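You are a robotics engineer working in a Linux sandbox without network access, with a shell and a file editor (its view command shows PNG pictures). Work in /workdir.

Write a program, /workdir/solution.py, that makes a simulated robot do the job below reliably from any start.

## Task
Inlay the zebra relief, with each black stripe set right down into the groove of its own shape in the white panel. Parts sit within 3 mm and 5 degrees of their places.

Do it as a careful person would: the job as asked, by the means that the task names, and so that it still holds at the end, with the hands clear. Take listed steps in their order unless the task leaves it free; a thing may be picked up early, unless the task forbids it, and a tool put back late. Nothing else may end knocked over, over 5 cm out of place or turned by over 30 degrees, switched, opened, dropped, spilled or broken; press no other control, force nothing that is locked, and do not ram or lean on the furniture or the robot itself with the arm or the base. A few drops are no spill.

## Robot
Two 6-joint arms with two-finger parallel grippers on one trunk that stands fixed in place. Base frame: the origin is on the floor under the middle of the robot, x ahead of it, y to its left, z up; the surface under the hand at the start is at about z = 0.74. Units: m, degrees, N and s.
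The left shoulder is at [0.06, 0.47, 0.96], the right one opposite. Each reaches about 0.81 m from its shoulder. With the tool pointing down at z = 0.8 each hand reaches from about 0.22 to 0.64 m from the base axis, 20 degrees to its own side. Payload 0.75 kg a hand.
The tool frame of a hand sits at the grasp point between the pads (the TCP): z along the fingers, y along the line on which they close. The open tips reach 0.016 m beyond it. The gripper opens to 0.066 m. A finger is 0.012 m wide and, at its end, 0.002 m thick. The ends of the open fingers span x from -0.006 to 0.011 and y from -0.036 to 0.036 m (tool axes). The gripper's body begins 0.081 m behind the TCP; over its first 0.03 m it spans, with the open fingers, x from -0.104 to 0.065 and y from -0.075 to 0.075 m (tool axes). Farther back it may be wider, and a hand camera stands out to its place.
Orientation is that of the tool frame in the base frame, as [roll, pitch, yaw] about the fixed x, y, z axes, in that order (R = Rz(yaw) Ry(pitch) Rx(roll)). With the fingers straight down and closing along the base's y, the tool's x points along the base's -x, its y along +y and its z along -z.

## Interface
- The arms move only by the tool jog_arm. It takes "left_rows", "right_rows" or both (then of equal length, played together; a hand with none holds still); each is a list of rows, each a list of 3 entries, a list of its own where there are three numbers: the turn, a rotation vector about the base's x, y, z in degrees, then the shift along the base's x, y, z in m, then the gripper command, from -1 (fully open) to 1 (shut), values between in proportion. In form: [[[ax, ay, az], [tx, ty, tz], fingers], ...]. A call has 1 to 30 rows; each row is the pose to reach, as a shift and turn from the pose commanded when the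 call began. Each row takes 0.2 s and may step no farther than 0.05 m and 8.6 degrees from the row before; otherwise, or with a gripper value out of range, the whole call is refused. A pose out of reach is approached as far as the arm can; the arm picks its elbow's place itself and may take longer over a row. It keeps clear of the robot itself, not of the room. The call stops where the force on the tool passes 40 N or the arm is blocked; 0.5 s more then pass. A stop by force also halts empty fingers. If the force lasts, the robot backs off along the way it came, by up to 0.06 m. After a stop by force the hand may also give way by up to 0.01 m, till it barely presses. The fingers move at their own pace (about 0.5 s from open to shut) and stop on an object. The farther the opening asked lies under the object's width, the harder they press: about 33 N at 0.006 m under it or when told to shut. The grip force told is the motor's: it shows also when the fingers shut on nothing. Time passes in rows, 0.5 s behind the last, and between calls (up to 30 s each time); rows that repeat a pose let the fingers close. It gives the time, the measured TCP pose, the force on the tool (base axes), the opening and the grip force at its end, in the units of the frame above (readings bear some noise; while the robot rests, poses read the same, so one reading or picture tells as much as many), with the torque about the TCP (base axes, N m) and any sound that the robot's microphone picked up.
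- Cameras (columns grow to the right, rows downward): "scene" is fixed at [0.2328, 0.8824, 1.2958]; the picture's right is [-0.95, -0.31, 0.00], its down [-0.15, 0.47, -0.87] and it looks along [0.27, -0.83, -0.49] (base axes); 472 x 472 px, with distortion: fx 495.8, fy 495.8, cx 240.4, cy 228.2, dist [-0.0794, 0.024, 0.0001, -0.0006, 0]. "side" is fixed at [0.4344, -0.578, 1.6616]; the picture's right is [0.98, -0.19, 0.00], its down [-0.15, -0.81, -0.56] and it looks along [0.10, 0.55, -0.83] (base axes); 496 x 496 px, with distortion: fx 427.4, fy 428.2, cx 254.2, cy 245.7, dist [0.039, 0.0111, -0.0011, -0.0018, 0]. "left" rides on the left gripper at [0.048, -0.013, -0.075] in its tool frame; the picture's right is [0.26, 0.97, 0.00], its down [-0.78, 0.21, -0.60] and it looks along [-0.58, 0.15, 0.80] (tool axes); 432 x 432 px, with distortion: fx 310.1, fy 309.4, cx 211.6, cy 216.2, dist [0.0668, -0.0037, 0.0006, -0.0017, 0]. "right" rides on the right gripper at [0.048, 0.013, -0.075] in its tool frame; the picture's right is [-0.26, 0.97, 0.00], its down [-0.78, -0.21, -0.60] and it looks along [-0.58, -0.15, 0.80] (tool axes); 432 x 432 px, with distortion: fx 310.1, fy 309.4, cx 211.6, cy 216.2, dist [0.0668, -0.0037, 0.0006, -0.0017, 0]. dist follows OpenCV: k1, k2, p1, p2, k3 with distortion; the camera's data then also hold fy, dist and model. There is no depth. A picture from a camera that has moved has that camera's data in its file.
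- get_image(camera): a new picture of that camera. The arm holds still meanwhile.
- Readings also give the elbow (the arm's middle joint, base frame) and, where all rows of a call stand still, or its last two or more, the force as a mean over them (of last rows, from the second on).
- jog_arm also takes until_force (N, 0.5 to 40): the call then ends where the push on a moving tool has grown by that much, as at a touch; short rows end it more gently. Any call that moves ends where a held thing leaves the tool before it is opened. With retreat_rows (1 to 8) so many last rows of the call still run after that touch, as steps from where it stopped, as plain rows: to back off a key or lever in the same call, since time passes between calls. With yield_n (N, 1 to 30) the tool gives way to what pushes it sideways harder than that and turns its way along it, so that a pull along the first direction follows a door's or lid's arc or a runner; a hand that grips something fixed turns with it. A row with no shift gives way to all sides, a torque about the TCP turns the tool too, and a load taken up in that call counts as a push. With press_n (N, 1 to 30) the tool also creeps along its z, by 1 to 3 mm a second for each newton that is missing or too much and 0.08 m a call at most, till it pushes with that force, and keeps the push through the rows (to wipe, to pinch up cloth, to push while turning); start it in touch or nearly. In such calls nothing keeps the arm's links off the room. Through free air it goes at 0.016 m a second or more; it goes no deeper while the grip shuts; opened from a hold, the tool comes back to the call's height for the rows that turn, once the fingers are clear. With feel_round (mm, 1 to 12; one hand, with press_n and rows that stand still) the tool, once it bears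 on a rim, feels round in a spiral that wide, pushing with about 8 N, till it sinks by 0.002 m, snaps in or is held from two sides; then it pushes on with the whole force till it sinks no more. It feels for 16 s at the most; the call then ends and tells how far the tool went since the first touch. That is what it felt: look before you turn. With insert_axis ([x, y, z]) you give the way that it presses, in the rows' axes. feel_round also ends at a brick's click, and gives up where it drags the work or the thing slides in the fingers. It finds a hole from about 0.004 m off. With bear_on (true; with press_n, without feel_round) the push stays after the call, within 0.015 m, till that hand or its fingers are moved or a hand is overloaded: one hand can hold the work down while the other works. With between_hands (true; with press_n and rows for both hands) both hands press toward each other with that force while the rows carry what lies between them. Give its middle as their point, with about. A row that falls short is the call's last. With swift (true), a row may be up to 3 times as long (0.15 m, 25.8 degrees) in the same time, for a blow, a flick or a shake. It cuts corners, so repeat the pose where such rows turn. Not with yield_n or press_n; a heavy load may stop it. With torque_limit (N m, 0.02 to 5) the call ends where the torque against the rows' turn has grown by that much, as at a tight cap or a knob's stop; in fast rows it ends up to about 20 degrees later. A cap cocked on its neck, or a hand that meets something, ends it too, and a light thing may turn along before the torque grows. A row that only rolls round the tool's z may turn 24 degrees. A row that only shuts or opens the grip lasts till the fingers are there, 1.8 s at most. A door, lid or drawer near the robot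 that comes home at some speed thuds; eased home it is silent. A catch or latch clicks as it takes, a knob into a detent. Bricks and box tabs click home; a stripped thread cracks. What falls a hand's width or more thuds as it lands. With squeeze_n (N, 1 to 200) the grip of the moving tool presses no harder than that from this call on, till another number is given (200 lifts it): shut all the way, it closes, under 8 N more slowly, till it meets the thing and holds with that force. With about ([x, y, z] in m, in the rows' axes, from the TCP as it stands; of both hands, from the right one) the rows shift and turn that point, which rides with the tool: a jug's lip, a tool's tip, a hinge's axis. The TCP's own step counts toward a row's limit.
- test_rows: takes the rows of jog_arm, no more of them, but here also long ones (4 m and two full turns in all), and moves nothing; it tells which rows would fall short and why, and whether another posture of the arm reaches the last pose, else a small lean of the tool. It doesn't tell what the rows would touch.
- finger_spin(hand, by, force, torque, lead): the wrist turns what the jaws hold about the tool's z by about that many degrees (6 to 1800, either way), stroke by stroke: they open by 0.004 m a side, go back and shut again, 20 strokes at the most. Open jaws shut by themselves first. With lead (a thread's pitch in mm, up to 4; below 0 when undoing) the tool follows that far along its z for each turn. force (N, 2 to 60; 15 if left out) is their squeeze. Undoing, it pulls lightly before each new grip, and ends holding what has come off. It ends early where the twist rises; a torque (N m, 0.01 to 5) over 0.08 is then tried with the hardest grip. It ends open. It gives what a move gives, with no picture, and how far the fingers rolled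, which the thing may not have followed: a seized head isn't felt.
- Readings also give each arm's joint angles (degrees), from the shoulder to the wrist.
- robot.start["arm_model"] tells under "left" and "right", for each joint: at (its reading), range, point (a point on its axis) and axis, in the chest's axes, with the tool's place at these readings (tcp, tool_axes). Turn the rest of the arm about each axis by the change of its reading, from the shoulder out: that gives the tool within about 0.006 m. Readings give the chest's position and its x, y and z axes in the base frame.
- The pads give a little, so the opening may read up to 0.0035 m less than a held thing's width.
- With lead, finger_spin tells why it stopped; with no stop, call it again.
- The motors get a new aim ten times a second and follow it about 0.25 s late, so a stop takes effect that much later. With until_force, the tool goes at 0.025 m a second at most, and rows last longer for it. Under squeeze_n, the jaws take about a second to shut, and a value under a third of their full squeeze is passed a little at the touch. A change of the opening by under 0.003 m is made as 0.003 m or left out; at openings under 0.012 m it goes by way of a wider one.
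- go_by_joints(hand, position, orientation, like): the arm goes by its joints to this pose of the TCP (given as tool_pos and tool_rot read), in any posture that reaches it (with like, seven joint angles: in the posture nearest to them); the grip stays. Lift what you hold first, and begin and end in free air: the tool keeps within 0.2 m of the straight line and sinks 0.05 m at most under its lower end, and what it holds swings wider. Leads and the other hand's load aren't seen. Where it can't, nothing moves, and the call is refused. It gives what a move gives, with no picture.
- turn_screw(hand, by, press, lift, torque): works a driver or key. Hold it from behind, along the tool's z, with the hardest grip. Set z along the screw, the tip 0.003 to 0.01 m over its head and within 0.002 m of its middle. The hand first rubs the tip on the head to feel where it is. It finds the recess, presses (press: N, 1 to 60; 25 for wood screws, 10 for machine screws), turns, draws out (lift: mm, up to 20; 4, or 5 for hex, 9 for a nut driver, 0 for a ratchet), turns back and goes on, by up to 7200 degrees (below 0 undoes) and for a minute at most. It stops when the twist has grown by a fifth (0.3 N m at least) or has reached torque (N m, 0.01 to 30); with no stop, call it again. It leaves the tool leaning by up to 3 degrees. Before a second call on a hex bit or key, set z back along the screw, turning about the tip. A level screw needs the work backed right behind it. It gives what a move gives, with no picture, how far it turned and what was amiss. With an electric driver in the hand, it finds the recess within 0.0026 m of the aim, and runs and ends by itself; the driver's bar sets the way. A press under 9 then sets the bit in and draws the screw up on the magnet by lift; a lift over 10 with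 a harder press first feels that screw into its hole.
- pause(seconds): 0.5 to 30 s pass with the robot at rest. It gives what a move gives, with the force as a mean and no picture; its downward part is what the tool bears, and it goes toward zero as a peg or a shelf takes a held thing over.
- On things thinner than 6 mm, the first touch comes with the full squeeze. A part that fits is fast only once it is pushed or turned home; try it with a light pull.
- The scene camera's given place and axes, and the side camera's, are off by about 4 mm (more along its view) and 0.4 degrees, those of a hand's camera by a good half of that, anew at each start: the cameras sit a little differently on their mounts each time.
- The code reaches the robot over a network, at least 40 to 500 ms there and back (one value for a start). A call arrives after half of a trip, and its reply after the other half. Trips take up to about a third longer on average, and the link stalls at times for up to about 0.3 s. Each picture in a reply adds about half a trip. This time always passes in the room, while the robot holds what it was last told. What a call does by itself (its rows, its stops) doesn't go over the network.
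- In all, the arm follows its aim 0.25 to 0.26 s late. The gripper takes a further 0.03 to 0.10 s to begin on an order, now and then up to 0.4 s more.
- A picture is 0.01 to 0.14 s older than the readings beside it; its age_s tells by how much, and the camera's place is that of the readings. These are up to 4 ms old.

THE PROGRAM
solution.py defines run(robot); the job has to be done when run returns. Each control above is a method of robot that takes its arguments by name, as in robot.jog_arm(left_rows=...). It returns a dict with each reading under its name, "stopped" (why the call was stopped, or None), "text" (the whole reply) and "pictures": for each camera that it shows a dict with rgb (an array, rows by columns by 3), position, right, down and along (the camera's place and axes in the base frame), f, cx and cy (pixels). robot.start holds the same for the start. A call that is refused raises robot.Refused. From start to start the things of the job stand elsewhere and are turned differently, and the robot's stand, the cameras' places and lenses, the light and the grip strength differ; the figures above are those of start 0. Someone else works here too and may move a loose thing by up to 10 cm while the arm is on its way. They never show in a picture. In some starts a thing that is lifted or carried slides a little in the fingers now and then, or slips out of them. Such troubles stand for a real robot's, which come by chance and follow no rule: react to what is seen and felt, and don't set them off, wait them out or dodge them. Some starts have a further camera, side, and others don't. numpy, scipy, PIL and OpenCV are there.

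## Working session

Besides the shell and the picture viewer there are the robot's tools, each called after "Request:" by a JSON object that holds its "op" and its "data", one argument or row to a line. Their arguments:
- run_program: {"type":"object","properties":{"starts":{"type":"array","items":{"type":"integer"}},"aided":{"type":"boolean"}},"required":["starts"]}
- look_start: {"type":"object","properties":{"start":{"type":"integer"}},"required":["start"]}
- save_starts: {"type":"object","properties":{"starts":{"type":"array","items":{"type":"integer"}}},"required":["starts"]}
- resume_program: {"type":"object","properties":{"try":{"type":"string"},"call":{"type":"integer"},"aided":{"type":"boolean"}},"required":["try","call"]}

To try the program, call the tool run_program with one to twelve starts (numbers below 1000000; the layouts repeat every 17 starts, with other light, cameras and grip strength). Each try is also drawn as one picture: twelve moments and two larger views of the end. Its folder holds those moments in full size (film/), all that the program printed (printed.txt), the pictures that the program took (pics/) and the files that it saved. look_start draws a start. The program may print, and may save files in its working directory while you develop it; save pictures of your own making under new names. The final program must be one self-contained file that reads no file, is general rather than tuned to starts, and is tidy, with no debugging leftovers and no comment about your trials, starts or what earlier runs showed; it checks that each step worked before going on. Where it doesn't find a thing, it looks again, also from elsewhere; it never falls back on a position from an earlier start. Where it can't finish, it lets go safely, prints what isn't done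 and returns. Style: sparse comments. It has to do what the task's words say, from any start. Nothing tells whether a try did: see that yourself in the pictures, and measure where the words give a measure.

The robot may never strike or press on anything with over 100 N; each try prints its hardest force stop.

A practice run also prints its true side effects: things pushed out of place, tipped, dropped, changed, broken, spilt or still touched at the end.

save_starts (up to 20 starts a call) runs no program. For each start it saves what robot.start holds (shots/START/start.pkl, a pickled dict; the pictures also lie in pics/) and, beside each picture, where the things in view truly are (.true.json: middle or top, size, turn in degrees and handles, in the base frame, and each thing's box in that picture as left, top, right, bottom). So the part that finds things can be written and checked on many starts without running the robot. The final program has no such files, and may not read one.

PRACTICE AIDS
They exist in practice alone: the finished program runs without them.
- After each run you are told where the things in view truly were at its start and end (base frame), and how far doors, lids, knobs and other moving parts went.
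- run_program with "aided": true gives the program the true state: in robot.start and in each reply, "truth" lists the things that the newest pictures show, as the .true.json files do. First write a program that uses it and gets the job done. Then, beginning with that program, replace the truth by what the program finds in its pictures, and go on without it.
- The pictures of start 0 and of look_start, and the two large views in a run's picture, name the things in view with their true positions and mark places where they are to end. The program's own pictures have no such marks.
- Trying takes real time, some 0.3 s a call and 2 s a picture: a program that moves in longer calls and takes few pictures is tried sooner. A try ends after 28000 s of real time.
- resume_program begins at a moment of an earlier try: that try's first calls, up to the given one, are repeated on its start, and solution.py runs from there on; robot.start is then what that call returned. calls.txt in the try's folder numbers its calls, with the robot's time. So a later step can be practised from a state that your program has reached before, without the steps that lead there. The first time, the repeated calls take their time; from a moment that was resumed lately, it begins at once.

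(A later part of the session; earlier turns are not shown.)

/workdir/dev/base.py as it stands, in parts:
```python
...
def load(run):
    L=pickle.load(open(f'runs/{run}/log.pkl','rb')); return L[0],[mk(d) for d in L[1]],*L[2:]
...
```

```bash
cd /workdir && cat dev/truth.py | head -60; python - <<'E'
import json,glob
f=sorted(glob.glob('shots/0/**/*.true.json',recursive=True))
print(f)
d=json.load(open([x for x in f if 'scene' in x][0]))
print(json.dumps(d)[:2500])
E
```

```text
import json,glob,numpy as np
sizes=[[0.019,0.05],[0.053,0.091],[0.023,0.094],[0.077,0.091],[0.122,0.059],[0.064,0.026],[0.052,0.024],[0.05,0.021],[0.148,0.026],[0.086,0.034],[0.091,0.019],[0.06,0.049],[0.109,0.019]]
def truth(s):
    T={}
    for f in glob.glob(f'shots/{s}/pics/*.true.json'):
        for t in json.load(open(f))['things']:
            if t['name']=='zebra stripe':
                k=int(np.argmin(np.abs(np.array(sizes)-t['size'][:2]).sum(1))); T[k]=t
            else: T[t['name']]=t
    return T
['shots/0/pics/000_left.true.json', 'shots/0/pics/000_right.true.json', 'shots/0/pics/000_scene.true.json', 'shots/0/pics/000_side.true.json']
{"time_s": 0.0, "things": [{"name": "zebra stripe", "centre": [0.624, 0.298, 0.749], "size": [0.019, 0.05, 0.018], "yaw": -145.0, "tilt": 0, "foot_top_z": [0.74, 0.758], "box": [126, 295, 139, 319]}, {"name": "zebra stripe", "centre": [0.484, 0.285, 0.749], "size": [0.053, 0.091, 0.018], "yaw": 12.0, "tilt": 0, "foot_top_z": [0.74, 0.758], "box": [193, 299, 228, 339]}, {"name": "zebra stripe", "centre": [0.569, -0.213, 0.749], "size": [0.023, 0.094, 0.018], "yaw": -11.0, "tilt": 0, "foot_top_z": [0.74, 0.758], "box": [239, 181, 255, 202]}, {"name": "zebra stripe", "centre": [0.555, 0.407, 0.749], "size": [0.077, 0.091, 0.018], "yaw": -41.0, "tilt":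 0, "foot_top_z": [0.74, 0.758], "box": [116, 330, 164, 388]}, {"name": "zebra stripe", "centre": [0.336, -0.221, 0.749], "size": [0.122, 0.059, 0.018], "yaw": -133.0, "tilt": 0, "foot_top_z": [0.74, 0.758], "box": [313, 195, 360, 212]}, {"name": "zebra stripe", "centre": [0.494, -0.322, 0.749], "size": [0.064, 0.026, 0.018], "yaw": 113.0, "tilt": 0, "foot_top_z": [0.74, 0.758], "box": [281, 172, 293, 186]}, {"name": "zebra stripe", "centre": [0.721, -0.372, 0.749], "size": [0.052, 0.024, 0.018], "yaw": -32.0, "tilt": 0, "foot_top_z": [0.74, 0.758], "box": [207, 157, 222, 167]}, {"name": "zebra stripe", "centre": [0.351, 0.18, 0.749], "size": [0.05, 0.021, 0.018], "yaw": 79.0, "tilt": 0, "foot_top_z": [0.74, 0.758], "box": [293, 286, 306, 308]}, {"name": "zebra stripe", "centre": [0.354, 0.364, 0.749], "size": [0.148, 0.026, 0.018], "yaw": -129.0, "tilt": 0, "foot_top_z": [0.74, 0.758], "box": [228, 342, 308, 391]}, {"name": "zebra stripe", "centre": [0.453, 0.421, 0.749], "size": [0.086, 0.034, 0.018], "yaw": 96.0, "tilt": 0, "foot_top_z": [0.74, 0.758], "box": [188, 356, 204, 408]}, {"name": "zebra stripe", "centre": [0.505, -0.177, 0.749], "size": [0.091, 0.019, 0.018], "yaw": -65.0, "tilt": 0, "foot_top_z": [0.74, 0.758], "box": [264, 190, 274, 212]}, {"name": "zebra stripe", "centre": [0.673, -0.16, 0.749], "size": [0.06, 0.049, 0.018], "yaw": -84.0, "tilt": 0, "foot_top_z": [0.74, 0.758], "box": [196, 187, 210, 203]}, {"name": "zebra stripe", "centre": [0.397, -0.375, 0.749], "size": [0.109, 0.019, 0.018], "yaw": -165.0, "tilt": 0, "foot_top_z": [0.74, 0.758], "box": [305, 172, 345, 180]}, {"name": "grooved panel", "centre": [0.542, 0.055, 0.751], "size": [0.3, 0.23, 0.022], "yaw": -90.0, "tilt": 0, "foot_top_z": [0.74, 0.762], "box": [141, 202, 293, 300]}]}
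```

Request:
{"op": "run_program", "data": {
  "starts": [84202,84203,84205,84208,84210,84211,84213,84214,84216,84218]
}}

```text
start 84202: the program ran to its end; ended at 985 s after 521 calls; force stops 0; side effects: none; picture: runs/030_start84202/film.png
truly, at the start (base frame, m): zebra stripe middle [0.487, 0.313, 0.749], turned 107.0 degrees; zebra stripe middle [0.386, 0.347, 0.749], turned 17.0 degrees; zebra stripe middle [0.468, -0.214, 0.749], turned -3.0 degrees; zebra stripe middle [0.465, 0.438, 0.749], turned -37.0 degrees; zebra stripe middle [0.272, -0.106, 0.749], turned 99.0 degrees; zebra stripe middle [0.423, -0.284, 0.749], turned 89.0 degrees; zebra stripe middle [0.559, -0.36, 0.749], turned 160.0 degrees; zebra stripe middle [0.259, 0.305, 0.749], turned 97.0 degrees; zebra stripe middle [0.281, 0.45, 0.749], turned 99.0 degrees; zebra stripe middle [0.347, 0.466, 0.749], turned 84.0 degrees; zebra stripe middle [0.385, -0.114, 0.749], turned -79.0 degrees; zebra stripe middle [0.521, -0.103, 0.749], turned -51.0 degrees; zebra stripe middle [0.34, -0.247, 0.749], turned 63.0 degrees; grooved panel middle [0.442, 0.105, 0.751], turned -90.0 degrees; zebra leaflet middle [0.689, 0.151, 0.873], turned -87.0 degrees
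truly, at the end (base frame, m): zebra stripe middle [0.512, 0.227, 0.766], turned -89.0 degrees; zebra stripe middle [0.49, 0.208, 0.766], turned -90.0 degrees; zebra stripe middle [0.489, 0.156, 0.766], turned -90.0 degrees; zebra stripe middle [0.491, 0.094, 0.766], turned -90.0 degrees; zebra stripe middle [0.508, 0.033, 0.766], turned -90.0 degrees; zebra stripe middle [0.529, 0.023, 0.766], turned -90.0 degrees; zebra stripe middle [0.46, -0.002, 0.766], turned -90.0 degrees; zebra stripe middle [0.418, 0.209, 0.766], turned -90.0 degrees; zebra stripe middle [0.422, 0.046, 0.766], turned -90.0 degrees; zebra stripe middle [0.389, 0.191, 0.766], turned -90.0 degrees; zebra stripe middle [0.382, 0.08, 0.766], turned -90.0 degrees; zebra stripe middle [0.368, 0.003, 0.766], turned -90.0 degrees; zebra stripe middle [0.352, 0.142, 0.766], turned -90.0 degrees; flower heart middle [0.262, -0.455, 0.747], turned -90.0 degrees; small petal ring middle [0.332, -0.45, 0.744], turned -90.0 degrees; flower heart middle [0.262, -0.535, 0.747], turned -90.0 degrees
Setback: stripe 7 doesn't sit in its groove.
All the stripes are inlaid.

start 84203: the program ran to its end; ended at 900 s after 524 calls; force stops 0; side effects: none; picture: runs/030_start84203/film.png
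truly, at the start (base frame, m): zebra stripe middle [0.643, 0.275, 0.749], turned -25.0 degrees; zebra stripe middle [0.496, 0.299, 0.749], turned -4.0 degrees; zebra stripe middle [0.572, -0.237, 0.749], turned -3.0 degrees; zebra stripe middle [0.604, 0.379, 0.749], turned -13.0 degrees; zebra stripe middle [0.348, -0.218, 0.749], turned 103.0 degrees; zebra stripe middle [0.498, -0.256, 0.749], turned 72.0 degrees; zebra stripe middle [0.648, -0.291, 0.749], turned -97.0 degrees; zebra stripe middle [0.384, 0.238, 0.749], turned 95.0 degrees; zebra stripe middle [0.349, 0.368, 0.749], turned 93.0 degrees; zebra stripe middle [0.459, 0.428, 0.749], turned -77.0 degrees; zebra stripe middle [0.468, -0.17, 0.749], turned 159.0 degrees; zebra stripe middle [0.639, -0.175, 0.749], turned 29.0 degrees; zebra stripe middle [0.44, -0.373, 0.749], turned -86.0 degrees; grooved panel middle [0.542, 0.055, 0.751], turned -90.0 degrees
truly, at the end (base frame, m): zebra stripe middle [0.599, 0.173, 0.766], turned -89.0 degrees; zebra stripe middle [0.578, 0.155, 0.766], turned -89.0 degrees; zebra stripe middle [0.578, 0.102, 0.766], turned -89.0 degrees; zebra stripe middle [0.58, 0.041, 0.766], turned -90.0 degrees; zebra stripe middle [0.598, -0.02, 0.766], turned -89.0 degrees; zebra stripe middle [0.618, -0.03, 0.766], turned -89.0 degrees; zebra stripe middle [0.551, -0.056, 0.766], turned -89.0 degrees; zebra stripe middle [0.506, 0.155, 0.766], turned -90.0 degrees; zebra stripe middle [0.512, -0.009, 0.766], turned -89.0 degrees; zebra stripe middle [0.477, 0.137, 0.766], turned -89.0 degrees; zebra stripe middle [0.472, 0.025, 0.766], turned -90.0 degrees; zebra stripe middle [0.458, -0.053, 0.766], turned -89.0 degrees; zebra stripe middle [0.441, 0.087, 0.766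], turned -89.0 degrees; flower heart middle [0.362, -0.505, 0.747], turned -90.0 degrees; small petal ring middle [0.432, -0.5, 0.744], turned -90.0 degrees; flower heart middle [0.362, -0.585, 0.747], turned -90.0 degrees
All the stripes are inlaid.

start 84205: the program ran to its end; ended at 1058 s after 550 calls; force stops 0; side effects: none; picture: runs/030_start84205/film.png
truly, at the start (base frame, m): zebra stripe middle [0.478, 0.367, 0.749], turned 19.0 degrees; zebra stripe middle [0.397, 0.339, 0.749], turned 23.0 degrees; zebra stripe middle [0.449, -0.197, 0.749], turned -3.0 degrees; zebra stripe middle [0.578, 0.397, 0.749], turned 7.0 degrees; zebra stripe middle [0.261, -0.052, 0.749], turned -97.0 degrees; zebra stripe middle [0.461, -0.297, 0.749], turned 84.0 degrees; zebra stripe middle [0.532, -0.194, 0.749], turned -108.0 degrees; zebra stripe middle [0.329, 0.371, 0.749], turned 100.0 degrees; zebra stripe middle [0.214, 0.372, 0.749], turned -72.0 degrees; zebra stripe middle [0.296, 0.459, 0.749], turned -87.0 degrees; zebra stripe middle [0.389, -0.148, 0.749], turned -93.0 degrees; zebra stripe middle [0.532, -0.11, 0.749], turned 48.0 degrees; zebra stripe middle [0.326, -0.221, 0.749], turned 109.0 degrees; grooved panel middle [0.442, 0.105, 0.751], turned -90.0 degrees; zebra leaflet middle [0.701, 0.086, 0.873], turned -90.0 degrees
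truly, at the end (base frame, m): zebra stripe middle [0.511, 0.229, 0.766], turned -90.0 degrees; zebra stripe middle [0.491, 0.21, 0.766], turned -90.0 degrees; zebra stripe middle [0.488, 0.158, 0.766], turned -90.0 degrees; zebra stripe middle [0.49, 0.097, 0.766], turned -90.0 degrees; zebra stripe middle [0.509, 0.035, 0.766], turned -90.0 degrees; zebra stripe middle [0.528, 0.025, 0.766], turned -91.0 degrees; zebra stripe middle [0.46, 0.001, 0.766], turned -90.0 degrees; zebra stripe middle [0.418, 0.211, 0.766], turned -90.0 degrees; zebra stripe middle [0.422, 0.048, 0.766], turned -90.0 degrees; zebra stripe middle [0.389, 0.193, 0.766], turned -89.0 degrees; zebra stripe middle [0.383, 0.08, 0.766], turned -89.0 degrees; zebra stripe middle [0.368, 0.004, 0.766], turned -90.0 degrees; zebra stripe middle [0.352, 0.143, 0.766], turned -89.0 degrees; flower heart middle [0.262, -0.455, 0.747], turned -90.0 degrees; small petal ring middle [0.332, -0.45, 0.744], turned -90.0 degrees; flower heart middle [0.262, -0.535, 0.747], turned -90.0 degrees
Setback: the fingers didn't get hold of stripe 2.
Setback: stripe 7 doesn't sit in its groove.
All the stripes are inlaid.

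start 84208: the program ran to its end; ended at 990 s after 559 calls; force stops 0; side effects: none; picture: runs/030_start84208/film.png
truly, at the start (base frame, m): zebra stripe middle [0.592, 0.24, 0.749], turned 80.0 degrees; zebra stripe middle [0.489, 0.29, 0.749], turned 14.0 degrees; zebra stripe middle [0.645, -0.242, 0.749], turned -24.0 degrees; zebra stripe middle [0.653, 0.335, 0.749], turned -10.0 degrees; zebra stripe middle [0.362, -0.181, 0.749], turned -95.0 degrees; zebra stripe middle [0.51, -0.33, 0.749], turned 98.0 degrees; zebra stripe middle [0.571, -0.366, 0.749], turned 92.0 degrees; zebra stripe middle [0.43, 0.32, 0.749], turned 81.0 degrees; zebra stripe middle [0.362, 0.319, 0.749], turned -98.0 degrees; zebra stripe middle [0.516, 0.405, 0.749], turned -124.0 degrees; zebra stripe middle [0.508, -0.2, 0.749], turned -94.0 degrees; zebra stripe middle [0.607, -0.142, 0.749], turned 6.0 degrees; zebra stripe middle [0.459, -0.233, 0.749], turned 88.0 degrees; grooved panel middle [0.542, 0.055, 0.751], turned -90.0 degrees
truly, at the end (base frame, m): zebra stripe middle [0.596, 0.184, 0.766], turned -87.0 degrees; zebra stripe middle [0.576, 0.163, 0.766], turned -86.0 degrees; zebra stripe middle [0.576, 0.111, 0.766], turned -87.0 degrees; zebra stripe middle [0.582, 0.05, 0.766], turned -87.0 degrees; zebra stripe middle [0.602, -0.009, 0.766], turned -87.0 degrees; zebra stripe middle [0.622, -0.019, 0.766], turned -87.0 degrees; zebra stripe middle [0.556, -0.047, 0.766], turned -88.0 degrees; zebra stripe middle [0.503, 0.161, 0.766], turned -88.0 degrees; zebra stripe middle [0.515, -0.002, 0.766], turned -87.0 degrees; zebra stripe middle [0.475, 0.141, 0.766], turned -87.0 degrees; zebra stripe middle [0.475,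 0.029, 0.766], turned -87.0 degrees; zebra stripe middle [0.463, -0.048, 0.766], turned -87.0 degrees; zebra stripe middle [0.44, 0.091, 0.766], turned -87.0 degrees; flower heart middle [0.362, -0.505, 0.747], turned -90.0 degrees; small petal ring middle [0.432, -0.5, 0.744], turned -90.0 degrees; flower heart middle [0.362, -0.585, 0.747], turned -90.0 degrees
Setback: stripe 11 doesn't sit in its groove.
All the stripes are inlaid.

start 84210: the program ran to its end; ended at 1782 s after 832 calls; force stops 0; side effects: none; picture: runs/030_start84210/film.png
truly, at the start (base frame, m): zebra stripe middle [0.566, 0.297, 0.749], turned -18.0 degrees; zebra stripe middle [0.487, 0.285, 0.749], turned 19.0 degrees; zebra stripe middle [0.565, -0.164, 0.749], turned 3.0 degrees; zebra stripe middle [0.679, 0.352, 0.749], turned -46.0 degrees; zebra stripe middle [0.392, -0.216, 0.749], turned 164.0 degrees; zebra stripe middle [0.521, -0.324, 0.749], turned 71.0 degrees; zebra stripe middle [0.648, -0.285, 0.749], turned 37.0 degrees; zebra stripe middle [0.389, 0.233, 0.749], turned -102.0 degrees; zebra stripe middle [0.333, 0.357, 0.749], turned -77.0 degrees; zebra stripe middle [0.411, 0.403, 0.749], turned 107.0 degrees; zebra stripe middle [0.52, -0.175, 0.749], turned -82.0 degrees; zebra stripe middle [0.634, -0.156, 0.749], turned -177.0 degrees; zebra stripe middle [0.405, -0.412, 0.749], turned 173.0 degrees; grooved panel middle [0.542, 0.055, 0.751], turned -90.0 degrees
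truly, at the end (base frame, m): zebra stripe middle [0.605, 0.172, 0.766], turned -90.0 degrees; zebra stripe middle [0.585, 0.153, 0.766], turned -91.0 degrees; zebra stripe middle [0.583, 0.101, 0.766], turned -91.0 degrees; zebra stripe middle [0.469, 0.297, 0.749], turned 174.0 degrees; zebra stripe middle [0.6, -0.022, 0.766], turned -91.0 degrees; zebra stripe middle [0.62, -0.033, 0.766], turned -90.0 degrees; zebra stripe middle [0.551, -0.057, 0.766], turned -91.0 degrees; zebra stripe middle [0.512, 0.155, 0.766], turned -91.0 degrees; zebra stripe middle [0.513, -0.008, 0.766], turned -91.0 degrees; zebra stripe middle [0.482, 0.138, 0.766], turned -91.0 degrees; zebra stripe middle [0.475, 0.025, 0.766], turned -91.0 degrees; zebra stripe middle [0.459, -0.051, 0.766], turned -91.0 degrees; zebra stripe middle [0.445, 0.089, 0.766], turned -91.0 degrees; flower heart middle [0.362, -0.505, 0.747], turned -90.0 degrees; small petal ring middle [0.432, -0.5, 0.744], turned -90.0 degrees; flower heart middle [0.362, -0.585, 0.747], turned -90.0 degrees
Setback: stripe 7 isn't where it was.
Setback: the left arm was stopped: stopped in row 4 (left hand): the held thing left the tool; the commanded pose is now the measured one.
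Setback: the left arm was stopped: stopped in row 5 (left hand): the held thing left the tool; the commanded pose is now the measured one.
Setback: stripe 11 doesn't sit in its groove.
Not inlaid: stripes [3].

start 84211: the program ran to its end; ended at 885 s after 517 calls; force stops 0; side effects: none; picture: runs/030_start84211/film.png
truly, at the start (base frame, m): zebra stripe middle [0.586, 0.232, 0.749], turned -94.0 degrees; zebra stripe middle [0.527, 0.349, 0.749], turned 12.0 degrees; zebra stripe middle [0.554, -0.246, 0.749], turned -16.0 degrees; zebra stripe middle [0.632, 0.317, 0.749], turned -14.0 degrees; zebra stripe middle [0.377, -0.229, 0.749], turned 77.0 degrees; zebra stripe middle [0.63, -0.274, 0.749], turned 174.0 degrees; zebra stripe middle [0.534, -0.381, 0.749], turned -58.0 degrees; zebra stripe middle [0.439, 0.276, 0.749], turned 73.0 degrees; zebra stripe middle [0.355, 0.355, 0.749], turned 62.0 degrees; zebra stripe middle [0.45, 0.419, 0.749], turned 90.0 degrees; zebra stripe middle [0.497, -0.162, 0.749], turned -82.0 degrees; zebra stripe middle [0.634, -0.182, 0.749], turned 116.0 degrees; zebra stripe middle [0.456, -0.289, 0.749], turned 83.0 degrees; grooved panel middle [0.542, 0.055, 0.751], turned -90.0 degrees
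truly, at the end (base frame, m): zebra stripe middle [0.597, 0.18, 0.766], turned -87.0 degrees; zebra stripe middle [0.577, 0.16, 0.766], turned -86.0 degrees; zebra stripe middle [0.579, 0.108, 0.766], turned -87.0 degrees; zebra stripe middle [0.584, 0.046, 0.766], turned -87.0 degrees; zebra stripe middle [0.606, -0.013, 0.766], turned -87.0 degrees; zebra stripe middle [0.626, -0.022, 0.766], turned -87.0 degrees; zebra stripe middle [0.56, -0.051, 0.766], turned -86.0 degrees; zebra stripe middle [0.505, 0.156, 0.766], turned -86.0 degrees; zebra stripe middle [0.519, -0.006, 0.766], turned -87.0 degrees; zebra stripe middle [0.477, 0.138, 0.766], turned -87.0 degrees; zebra stripe middle [0.477, 0.024, 0.766], turned -86.0 degrees; zebra stripe middle [0.466, -0.053, 0.766], turned -86.0 degrees; zebra stripe middle [0.443, 0.086, 0.766], turned -86.0 degrees; flower heart middle [0.362, -0.505, 0.747], turned -90.0 degrees; small petal ring middle [0.432, -0.5, 0.744], turned -90.0 degrees; flower heart middle [0.362, -0.585, 0.747], turned -90.0 degrees
Setback: the right arm was stopped: stopped in row 9 (right hand): the held thing left the tool; the commanded pose is now the measured one.
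All the stripes are inlaid.

start 84213: the program ran to its end; ended at 963 s after 564 calls; force stops 0; side effects: none; picture: runs/030_start84213/film.png
truly, at the start (base frame, m): zebra stripe middle [0.602, 0.317, 0.749], turned 36.0 degrees; zebra stripe middle [0.484, 0.332, 0.749], turned 14.0 degrees; zebra stripe middle [0.564, -0.172, 0.749], turned -3.0 degrees; zebra stripe middle [0.648, 0.449, 0.749], turned -139.0 degrees; zebra stripe middle [0.371, -0.168, 0.749], turned -99.0 degrees; zebra stripe middle [0.664, -0.208, 0.749], turned -152.0 degrees; zebra stripe middle [0.59, -0.322, 0.749], turned -89.0 degrees; zebra stripe middle [0.425, 0.303, 0.749], turned 106.0 degrees; zebra stripe middle [0.374, 0.421, 0.749], turned 95.0 degrees; zebra stripe middle [0.507, 0.465, 0.749], turned 77.0 degrees; zebra stripe middle [0.511, -0.123, 0.749], turned -79.0 degrees; zebra stripe middle [0.634, -0.106, 0.749], turned 45.0 degrees; zebra stripe middle [0.358, -0.307, 0.749], turned -106.0 degrees; grooved panel middle [0.542, 0.105, 0.751], turned -90.0 degrees
truly, at the end (base frame, m): zebra stripe middle [0.607, 0.223, 0.766], turned -91.0 degrees; zebra stripe middle [0.587, 0.204, 0.766], turned -90.0 degrees; zebra stripe middle [0.585, 0.152, 0.766], turned -90.0 degrees; zebra stripe middle [0.587, 0.09, 0.766], turned -90.0 degrees; zebra stripe middle [0.604, 0.029, 0.766], turned -90.0 degrees; zebra stripe middle [0.624, 0.018, 0.766], turned -90.0 degrees; zebra stripe middle [0.556, -0.006, 0.766], turned -90.0 degrees; zebra stripe middle [0.514, 0.205, 0.766], turned -90.0 degrees; zebra stripe middle [0.518, 0.043, 0.766], turned -90.0 degrees; zebra stripe middle [0.485, 0.187, 0.766], turned -90.0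 degrees; zebra stripe middle [0.479, 0.075, 0.766], turned -90.0 degrees; zebra stripe middle [0.463, -0.002, 0.766], turned -90.0 degrees; zebra stripe middle [0.448, 0.139, 0.766], turned -90.0 degrees; flower heart middle [0.362, -0.455, 0.747], turned -90.0 degrees; flower heart middle [0.362, -0.535, 0.747], turned -90.0 degrees; small petal ring middle [0.432, -0.45, 0.744], turned -90.0 degrees
Setback: stripe 7 doesn't sit in its groove.
All the stripes are inlaid.

start 84214: the program ran to its end; ended at 1085 s after 553 calls; force stops 0; side effects: none; picture: runs/030_start84214/film.png
truly, at the start (base frame, m): zebra stripe middle [0.545, 0.295, 0.749], turned 136.0 degrees; zebra stripe middle [0.473, 0.292, 0.749], turned 7.0 degrees; zebra stripe middle [0.492, -0.205, 0.749], turned 7.0 degrees; zebra stripe middle [0.526, 0.425, 0.749], turned 74.0 degrees; zebra stripe middle [0.305, -0.14, 0.749], turned 71.0 degrees; zebra stripe middle [0.501, -0.412, 0.749], turned -40.0 degrees; zebra stripe middle [0.617, -0.337, 0.749], turned -171.0 degrees; zebra stripe middle [0.334, 0.214, 0.749], turned 73.0 degrees; zebra stripe middle [0.321, 0.396, 0.749], turned 76.0 degrees; zebra stripe middle [0.413, 0.44, 0.749], turned 103.0 degrees; zebra stripe middle [0.421, -0.156, 0.749], turned 126.0 degrees; zebra stripe middle [0.573, -0.205, 0.749], turned 32.0 degrees; zebra stripe middle [0.414, -0.265, 0.749], turned 125.0 degrees; grooved panel middle [0.492, 0.055, 0.751], turned -90.0 degrees; zebra leaflet middle [0.72, 0.099, 0.873], turned -90.0 degrees
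truly, at the end (base frame, m): zebra stripe middle [0.554, 0.18, 0.766], turned -88.0 degrees; zebra stripe middle [0.533, 0.161, 0.766], turned -88.0 degrees; zebra stripe middle [0.533, 0.109, 0.766], turned -89.0 degrees; zebra stripe middle [0.535, 0.047, 0.766], turned -88.0 degrees; zebra stripe middle [0.554, -0.013, 0.766], turned -89.0 degrees; zebra stripe middle [0.575, -0.023, 0.766], turned -89.0 degrees; zebra stripe middle [0.507, -0.049, 0.766], turned -89.0 degrees; zebra stripe middle [0.46, 0.16, 0.766], turned -89.0 degrees; zebra stripe middle [0.468, -0.003, 0.766], turned -89.0 degrees; zebra stripe middle [0.431, 0.142, 0.766], turned -89.0 degrees; zebra stripe middle [0.428, 0.029, 0.766], turned -88.0 degrees; zebra stripe middle [0.414, -0.048, 0.766], turned -88.0 degrees; zebra stripe middle [0.396, 0.092, 0.766], turned -88.0 degrees; flower heart middle [0.312, -0.505, 0.747], turned -90.0 degrees; small petal ring middle [0.382, -0.5, 0.744], turned -90.0 degrees; flower heart middle [0.312, -0.585, 0.747], turned -90.0 degrees
Setback: stripe 3 isn't where it was.
Setback: stripe 3 doesn't sit in its groove.
All the stripes are inlaid.

start 84216: the program ran to its end; ended at 1150 s after 684 calls; force stops 0; side effects: none; picture: runs/030_start84216/film.png
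truly, at the start (base frame, m): zebra stripe middle [0.579, 0.317, 0.749], turned 14.0 degrees; zebra stripe middle [0.448, 0.346, 0.749], turned 2.0 degrees; zebra stripe middle [0.503, -0.164, 0.749], turned -3.0 degrees; zebra stripe middle [0.555, 0.417, 0.749], turned -72.0 degrees; zebra stripe middle [0.374, -0.136, 0.749], turned 86.0 degrees; zebra stripe middle [0.47, -0.311, 0.749], turned -153.0 degrees; zebra stripe middle [0.682, -0.181, 0.749], turned 143.0 degrees; zebra stripe middle [0.302, 0.247, 0.749], turned -154.0 degrees; zebra stripe middle [0.336, 0.481, 0.749], turned -95.0 degrees; zebra stripe middle [0.429, 0.454, 0.749], turned 100.0 degrees; zebra stripe middle [0.452, -0.121, 0.749], turned -84.0 degrees; zebra stripe middle [0.554, -0.13, 0.749], turned -107.0 degrees; zebra stripe middle [0.349, -0.266, 0.749], turned 3.0 degrees; grooved panel middle [0.492, 0.105, 0.751], turned -90.0 degrees
truly, at the end (base frame, m): zebra stripe middle [0.556, 0.227, 0.766], turned -90.0 degrees; zebra stripe middle [0.536, 0.207, 0.766], turned -90.0 degrees; zebra stripe middle [0.534, 0.156, 0.766], turned -90.0 degrees; zebra stripe middle [0.535, 0.094, 0.766], turned -91.0 degrees; zebra stripe middle [0.552, 0.032, 0.766], turned -91.0 degrees; zebra stripe middle [0.572, 0.022, 0.766], turned -90.0 degrees; zebra stripe middle [0.504, -0.002, 0.766], turned -91.0 degrees; zebra stripe middle [0.464, 0.208, 0.766], turned -91.0 degrees; zebra stripe middle [0.466, 0.046, 0.766], turned -90.0 degrees; zebra stripe middle [0.434, 0.191, 0.766], turned -91.0 degrees; zebra stripe middle [0.427, 0.079, 0.766], turned -91.0 degrees; zebra stripe middle [0.411, 0.003, 0.766], turned -91.0 degrees; zebra stripe middle [0.396, 0.143, 0.766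], turned -91.0 degrees; flower heart middle [0.312, -0.455, 0.747], turned -90.0 degrees; small petal ring middle [0.382, -0.45, 0.744], turned -90.0 degrees; flower heart middle [0.312, -0.535, 0.747], turned -90.0 degrees
Setback: stripe 4 isn't where it was.
Setback: stripe 8 doesn't go into its groove.
Setback: stripe 10 doesn't sit in its groove.
All the stripes are inlaid.

start 84218: the program ran to its end; ended at 1150 s after 660 calls; force stops 0; side effects: none; picture: runs/030_start84218/film.png
truly, at the start (base frame, m): zebra stripe middle [0.624, 0.298, 0.749], turned -145.0 degrees; zebra stripe middle [0.484, 0.285, 0.749], turned 12.0 degrees; zebra stripe middle [0.569, -0.213, 0.749], turned -11.0 degrees; zebra stripe middle [0.555, 0.407, 0.749], turned -41.0 degrees; zebra stripe middle [0.336, -0.221, 0.749], turned -133.0 degrees; zebra stripe middle [0.494, -0.322, 0.749], turned 113.0 degrees; zebra stripe middle [0.721, -0.372, 0.749], turned -32.0 degrees; zebra stripe middle [0.351, 0.18, 0.749], turned 79.0 degrees; zebra stripe middle [0.354, 0.364, 0.749], turned -129.0 degrees; zebra stripe middle [0.453, 0.421, 0.749], turned 96.0 degrees; zebra stripe middle [0.505, -0.177, 0.749], turned -65.0 degrees; zebra stripe middle [0.673, -0.16, 0.749], turned -84.0 degrees; zebra stripe middle [0.397, -0.375, 0.749], turned -165.0 degrees; grooved panel middle [0.542, 0.055, 0.751], turned -90.0 degrees
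truly, at the end (base frame, m): zebra stripe middle [0.597, 0.181, 0.766], turned -87.0 degrees; zebra stripe middle [0.578, 0.161, 0.766], turned -87.0 degrees; zebra stripe middle [0.578, 0.108, 0.766], turned -87.0 degrees; zebra stripe middle [0.583, 0.047, 0.766], turned -86.0 degrees; zebra stripe middle [0.604, -0.012, 0.766], turned -87.0 degrees; zebra stripe middle [0.624, -0.023, 0.766], turned -87.0 degrees; zebra stripe middle [0.557, -0.05, 0.766], turned -87.0 degrees; zebra stripe middle [0.505, 0.158, 0.766], turned -88.0 degrees; zebra stripe middle [0.517, -0.004, 0.766], turned -87.0 degrees; zebra stripe middle [0.477, 0.139, 0.766], turned -87.0 degrees; zebra stripe middle [0.476, 0.026, 0.766], turned -87.0 degrees; zebra stripe middle [0.465, -0.051, 0.766], turned -87.0 degrees; zebra stripe middle [0.443, 0.088, 0.766], turned -87.0 degrees; flower heart middle [0.362, -0.505, 0.747], turned -90.0 degrees; small petal ring middle [0.432, -0.5, 0.744], turned -90.0 degrees; flower heart middle [0.362, -0.585, 0.747], turned -90.0 degrees
Setback: stripe 4 doesn't sit in its groove.
Setback: the fingers didn't get hold of stripe 5.
Setback: stripe 6 doesn't sit in its groove.
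Setback: stripe 6 doesn't sit in its groove.
All the stripes are inlaid.
```

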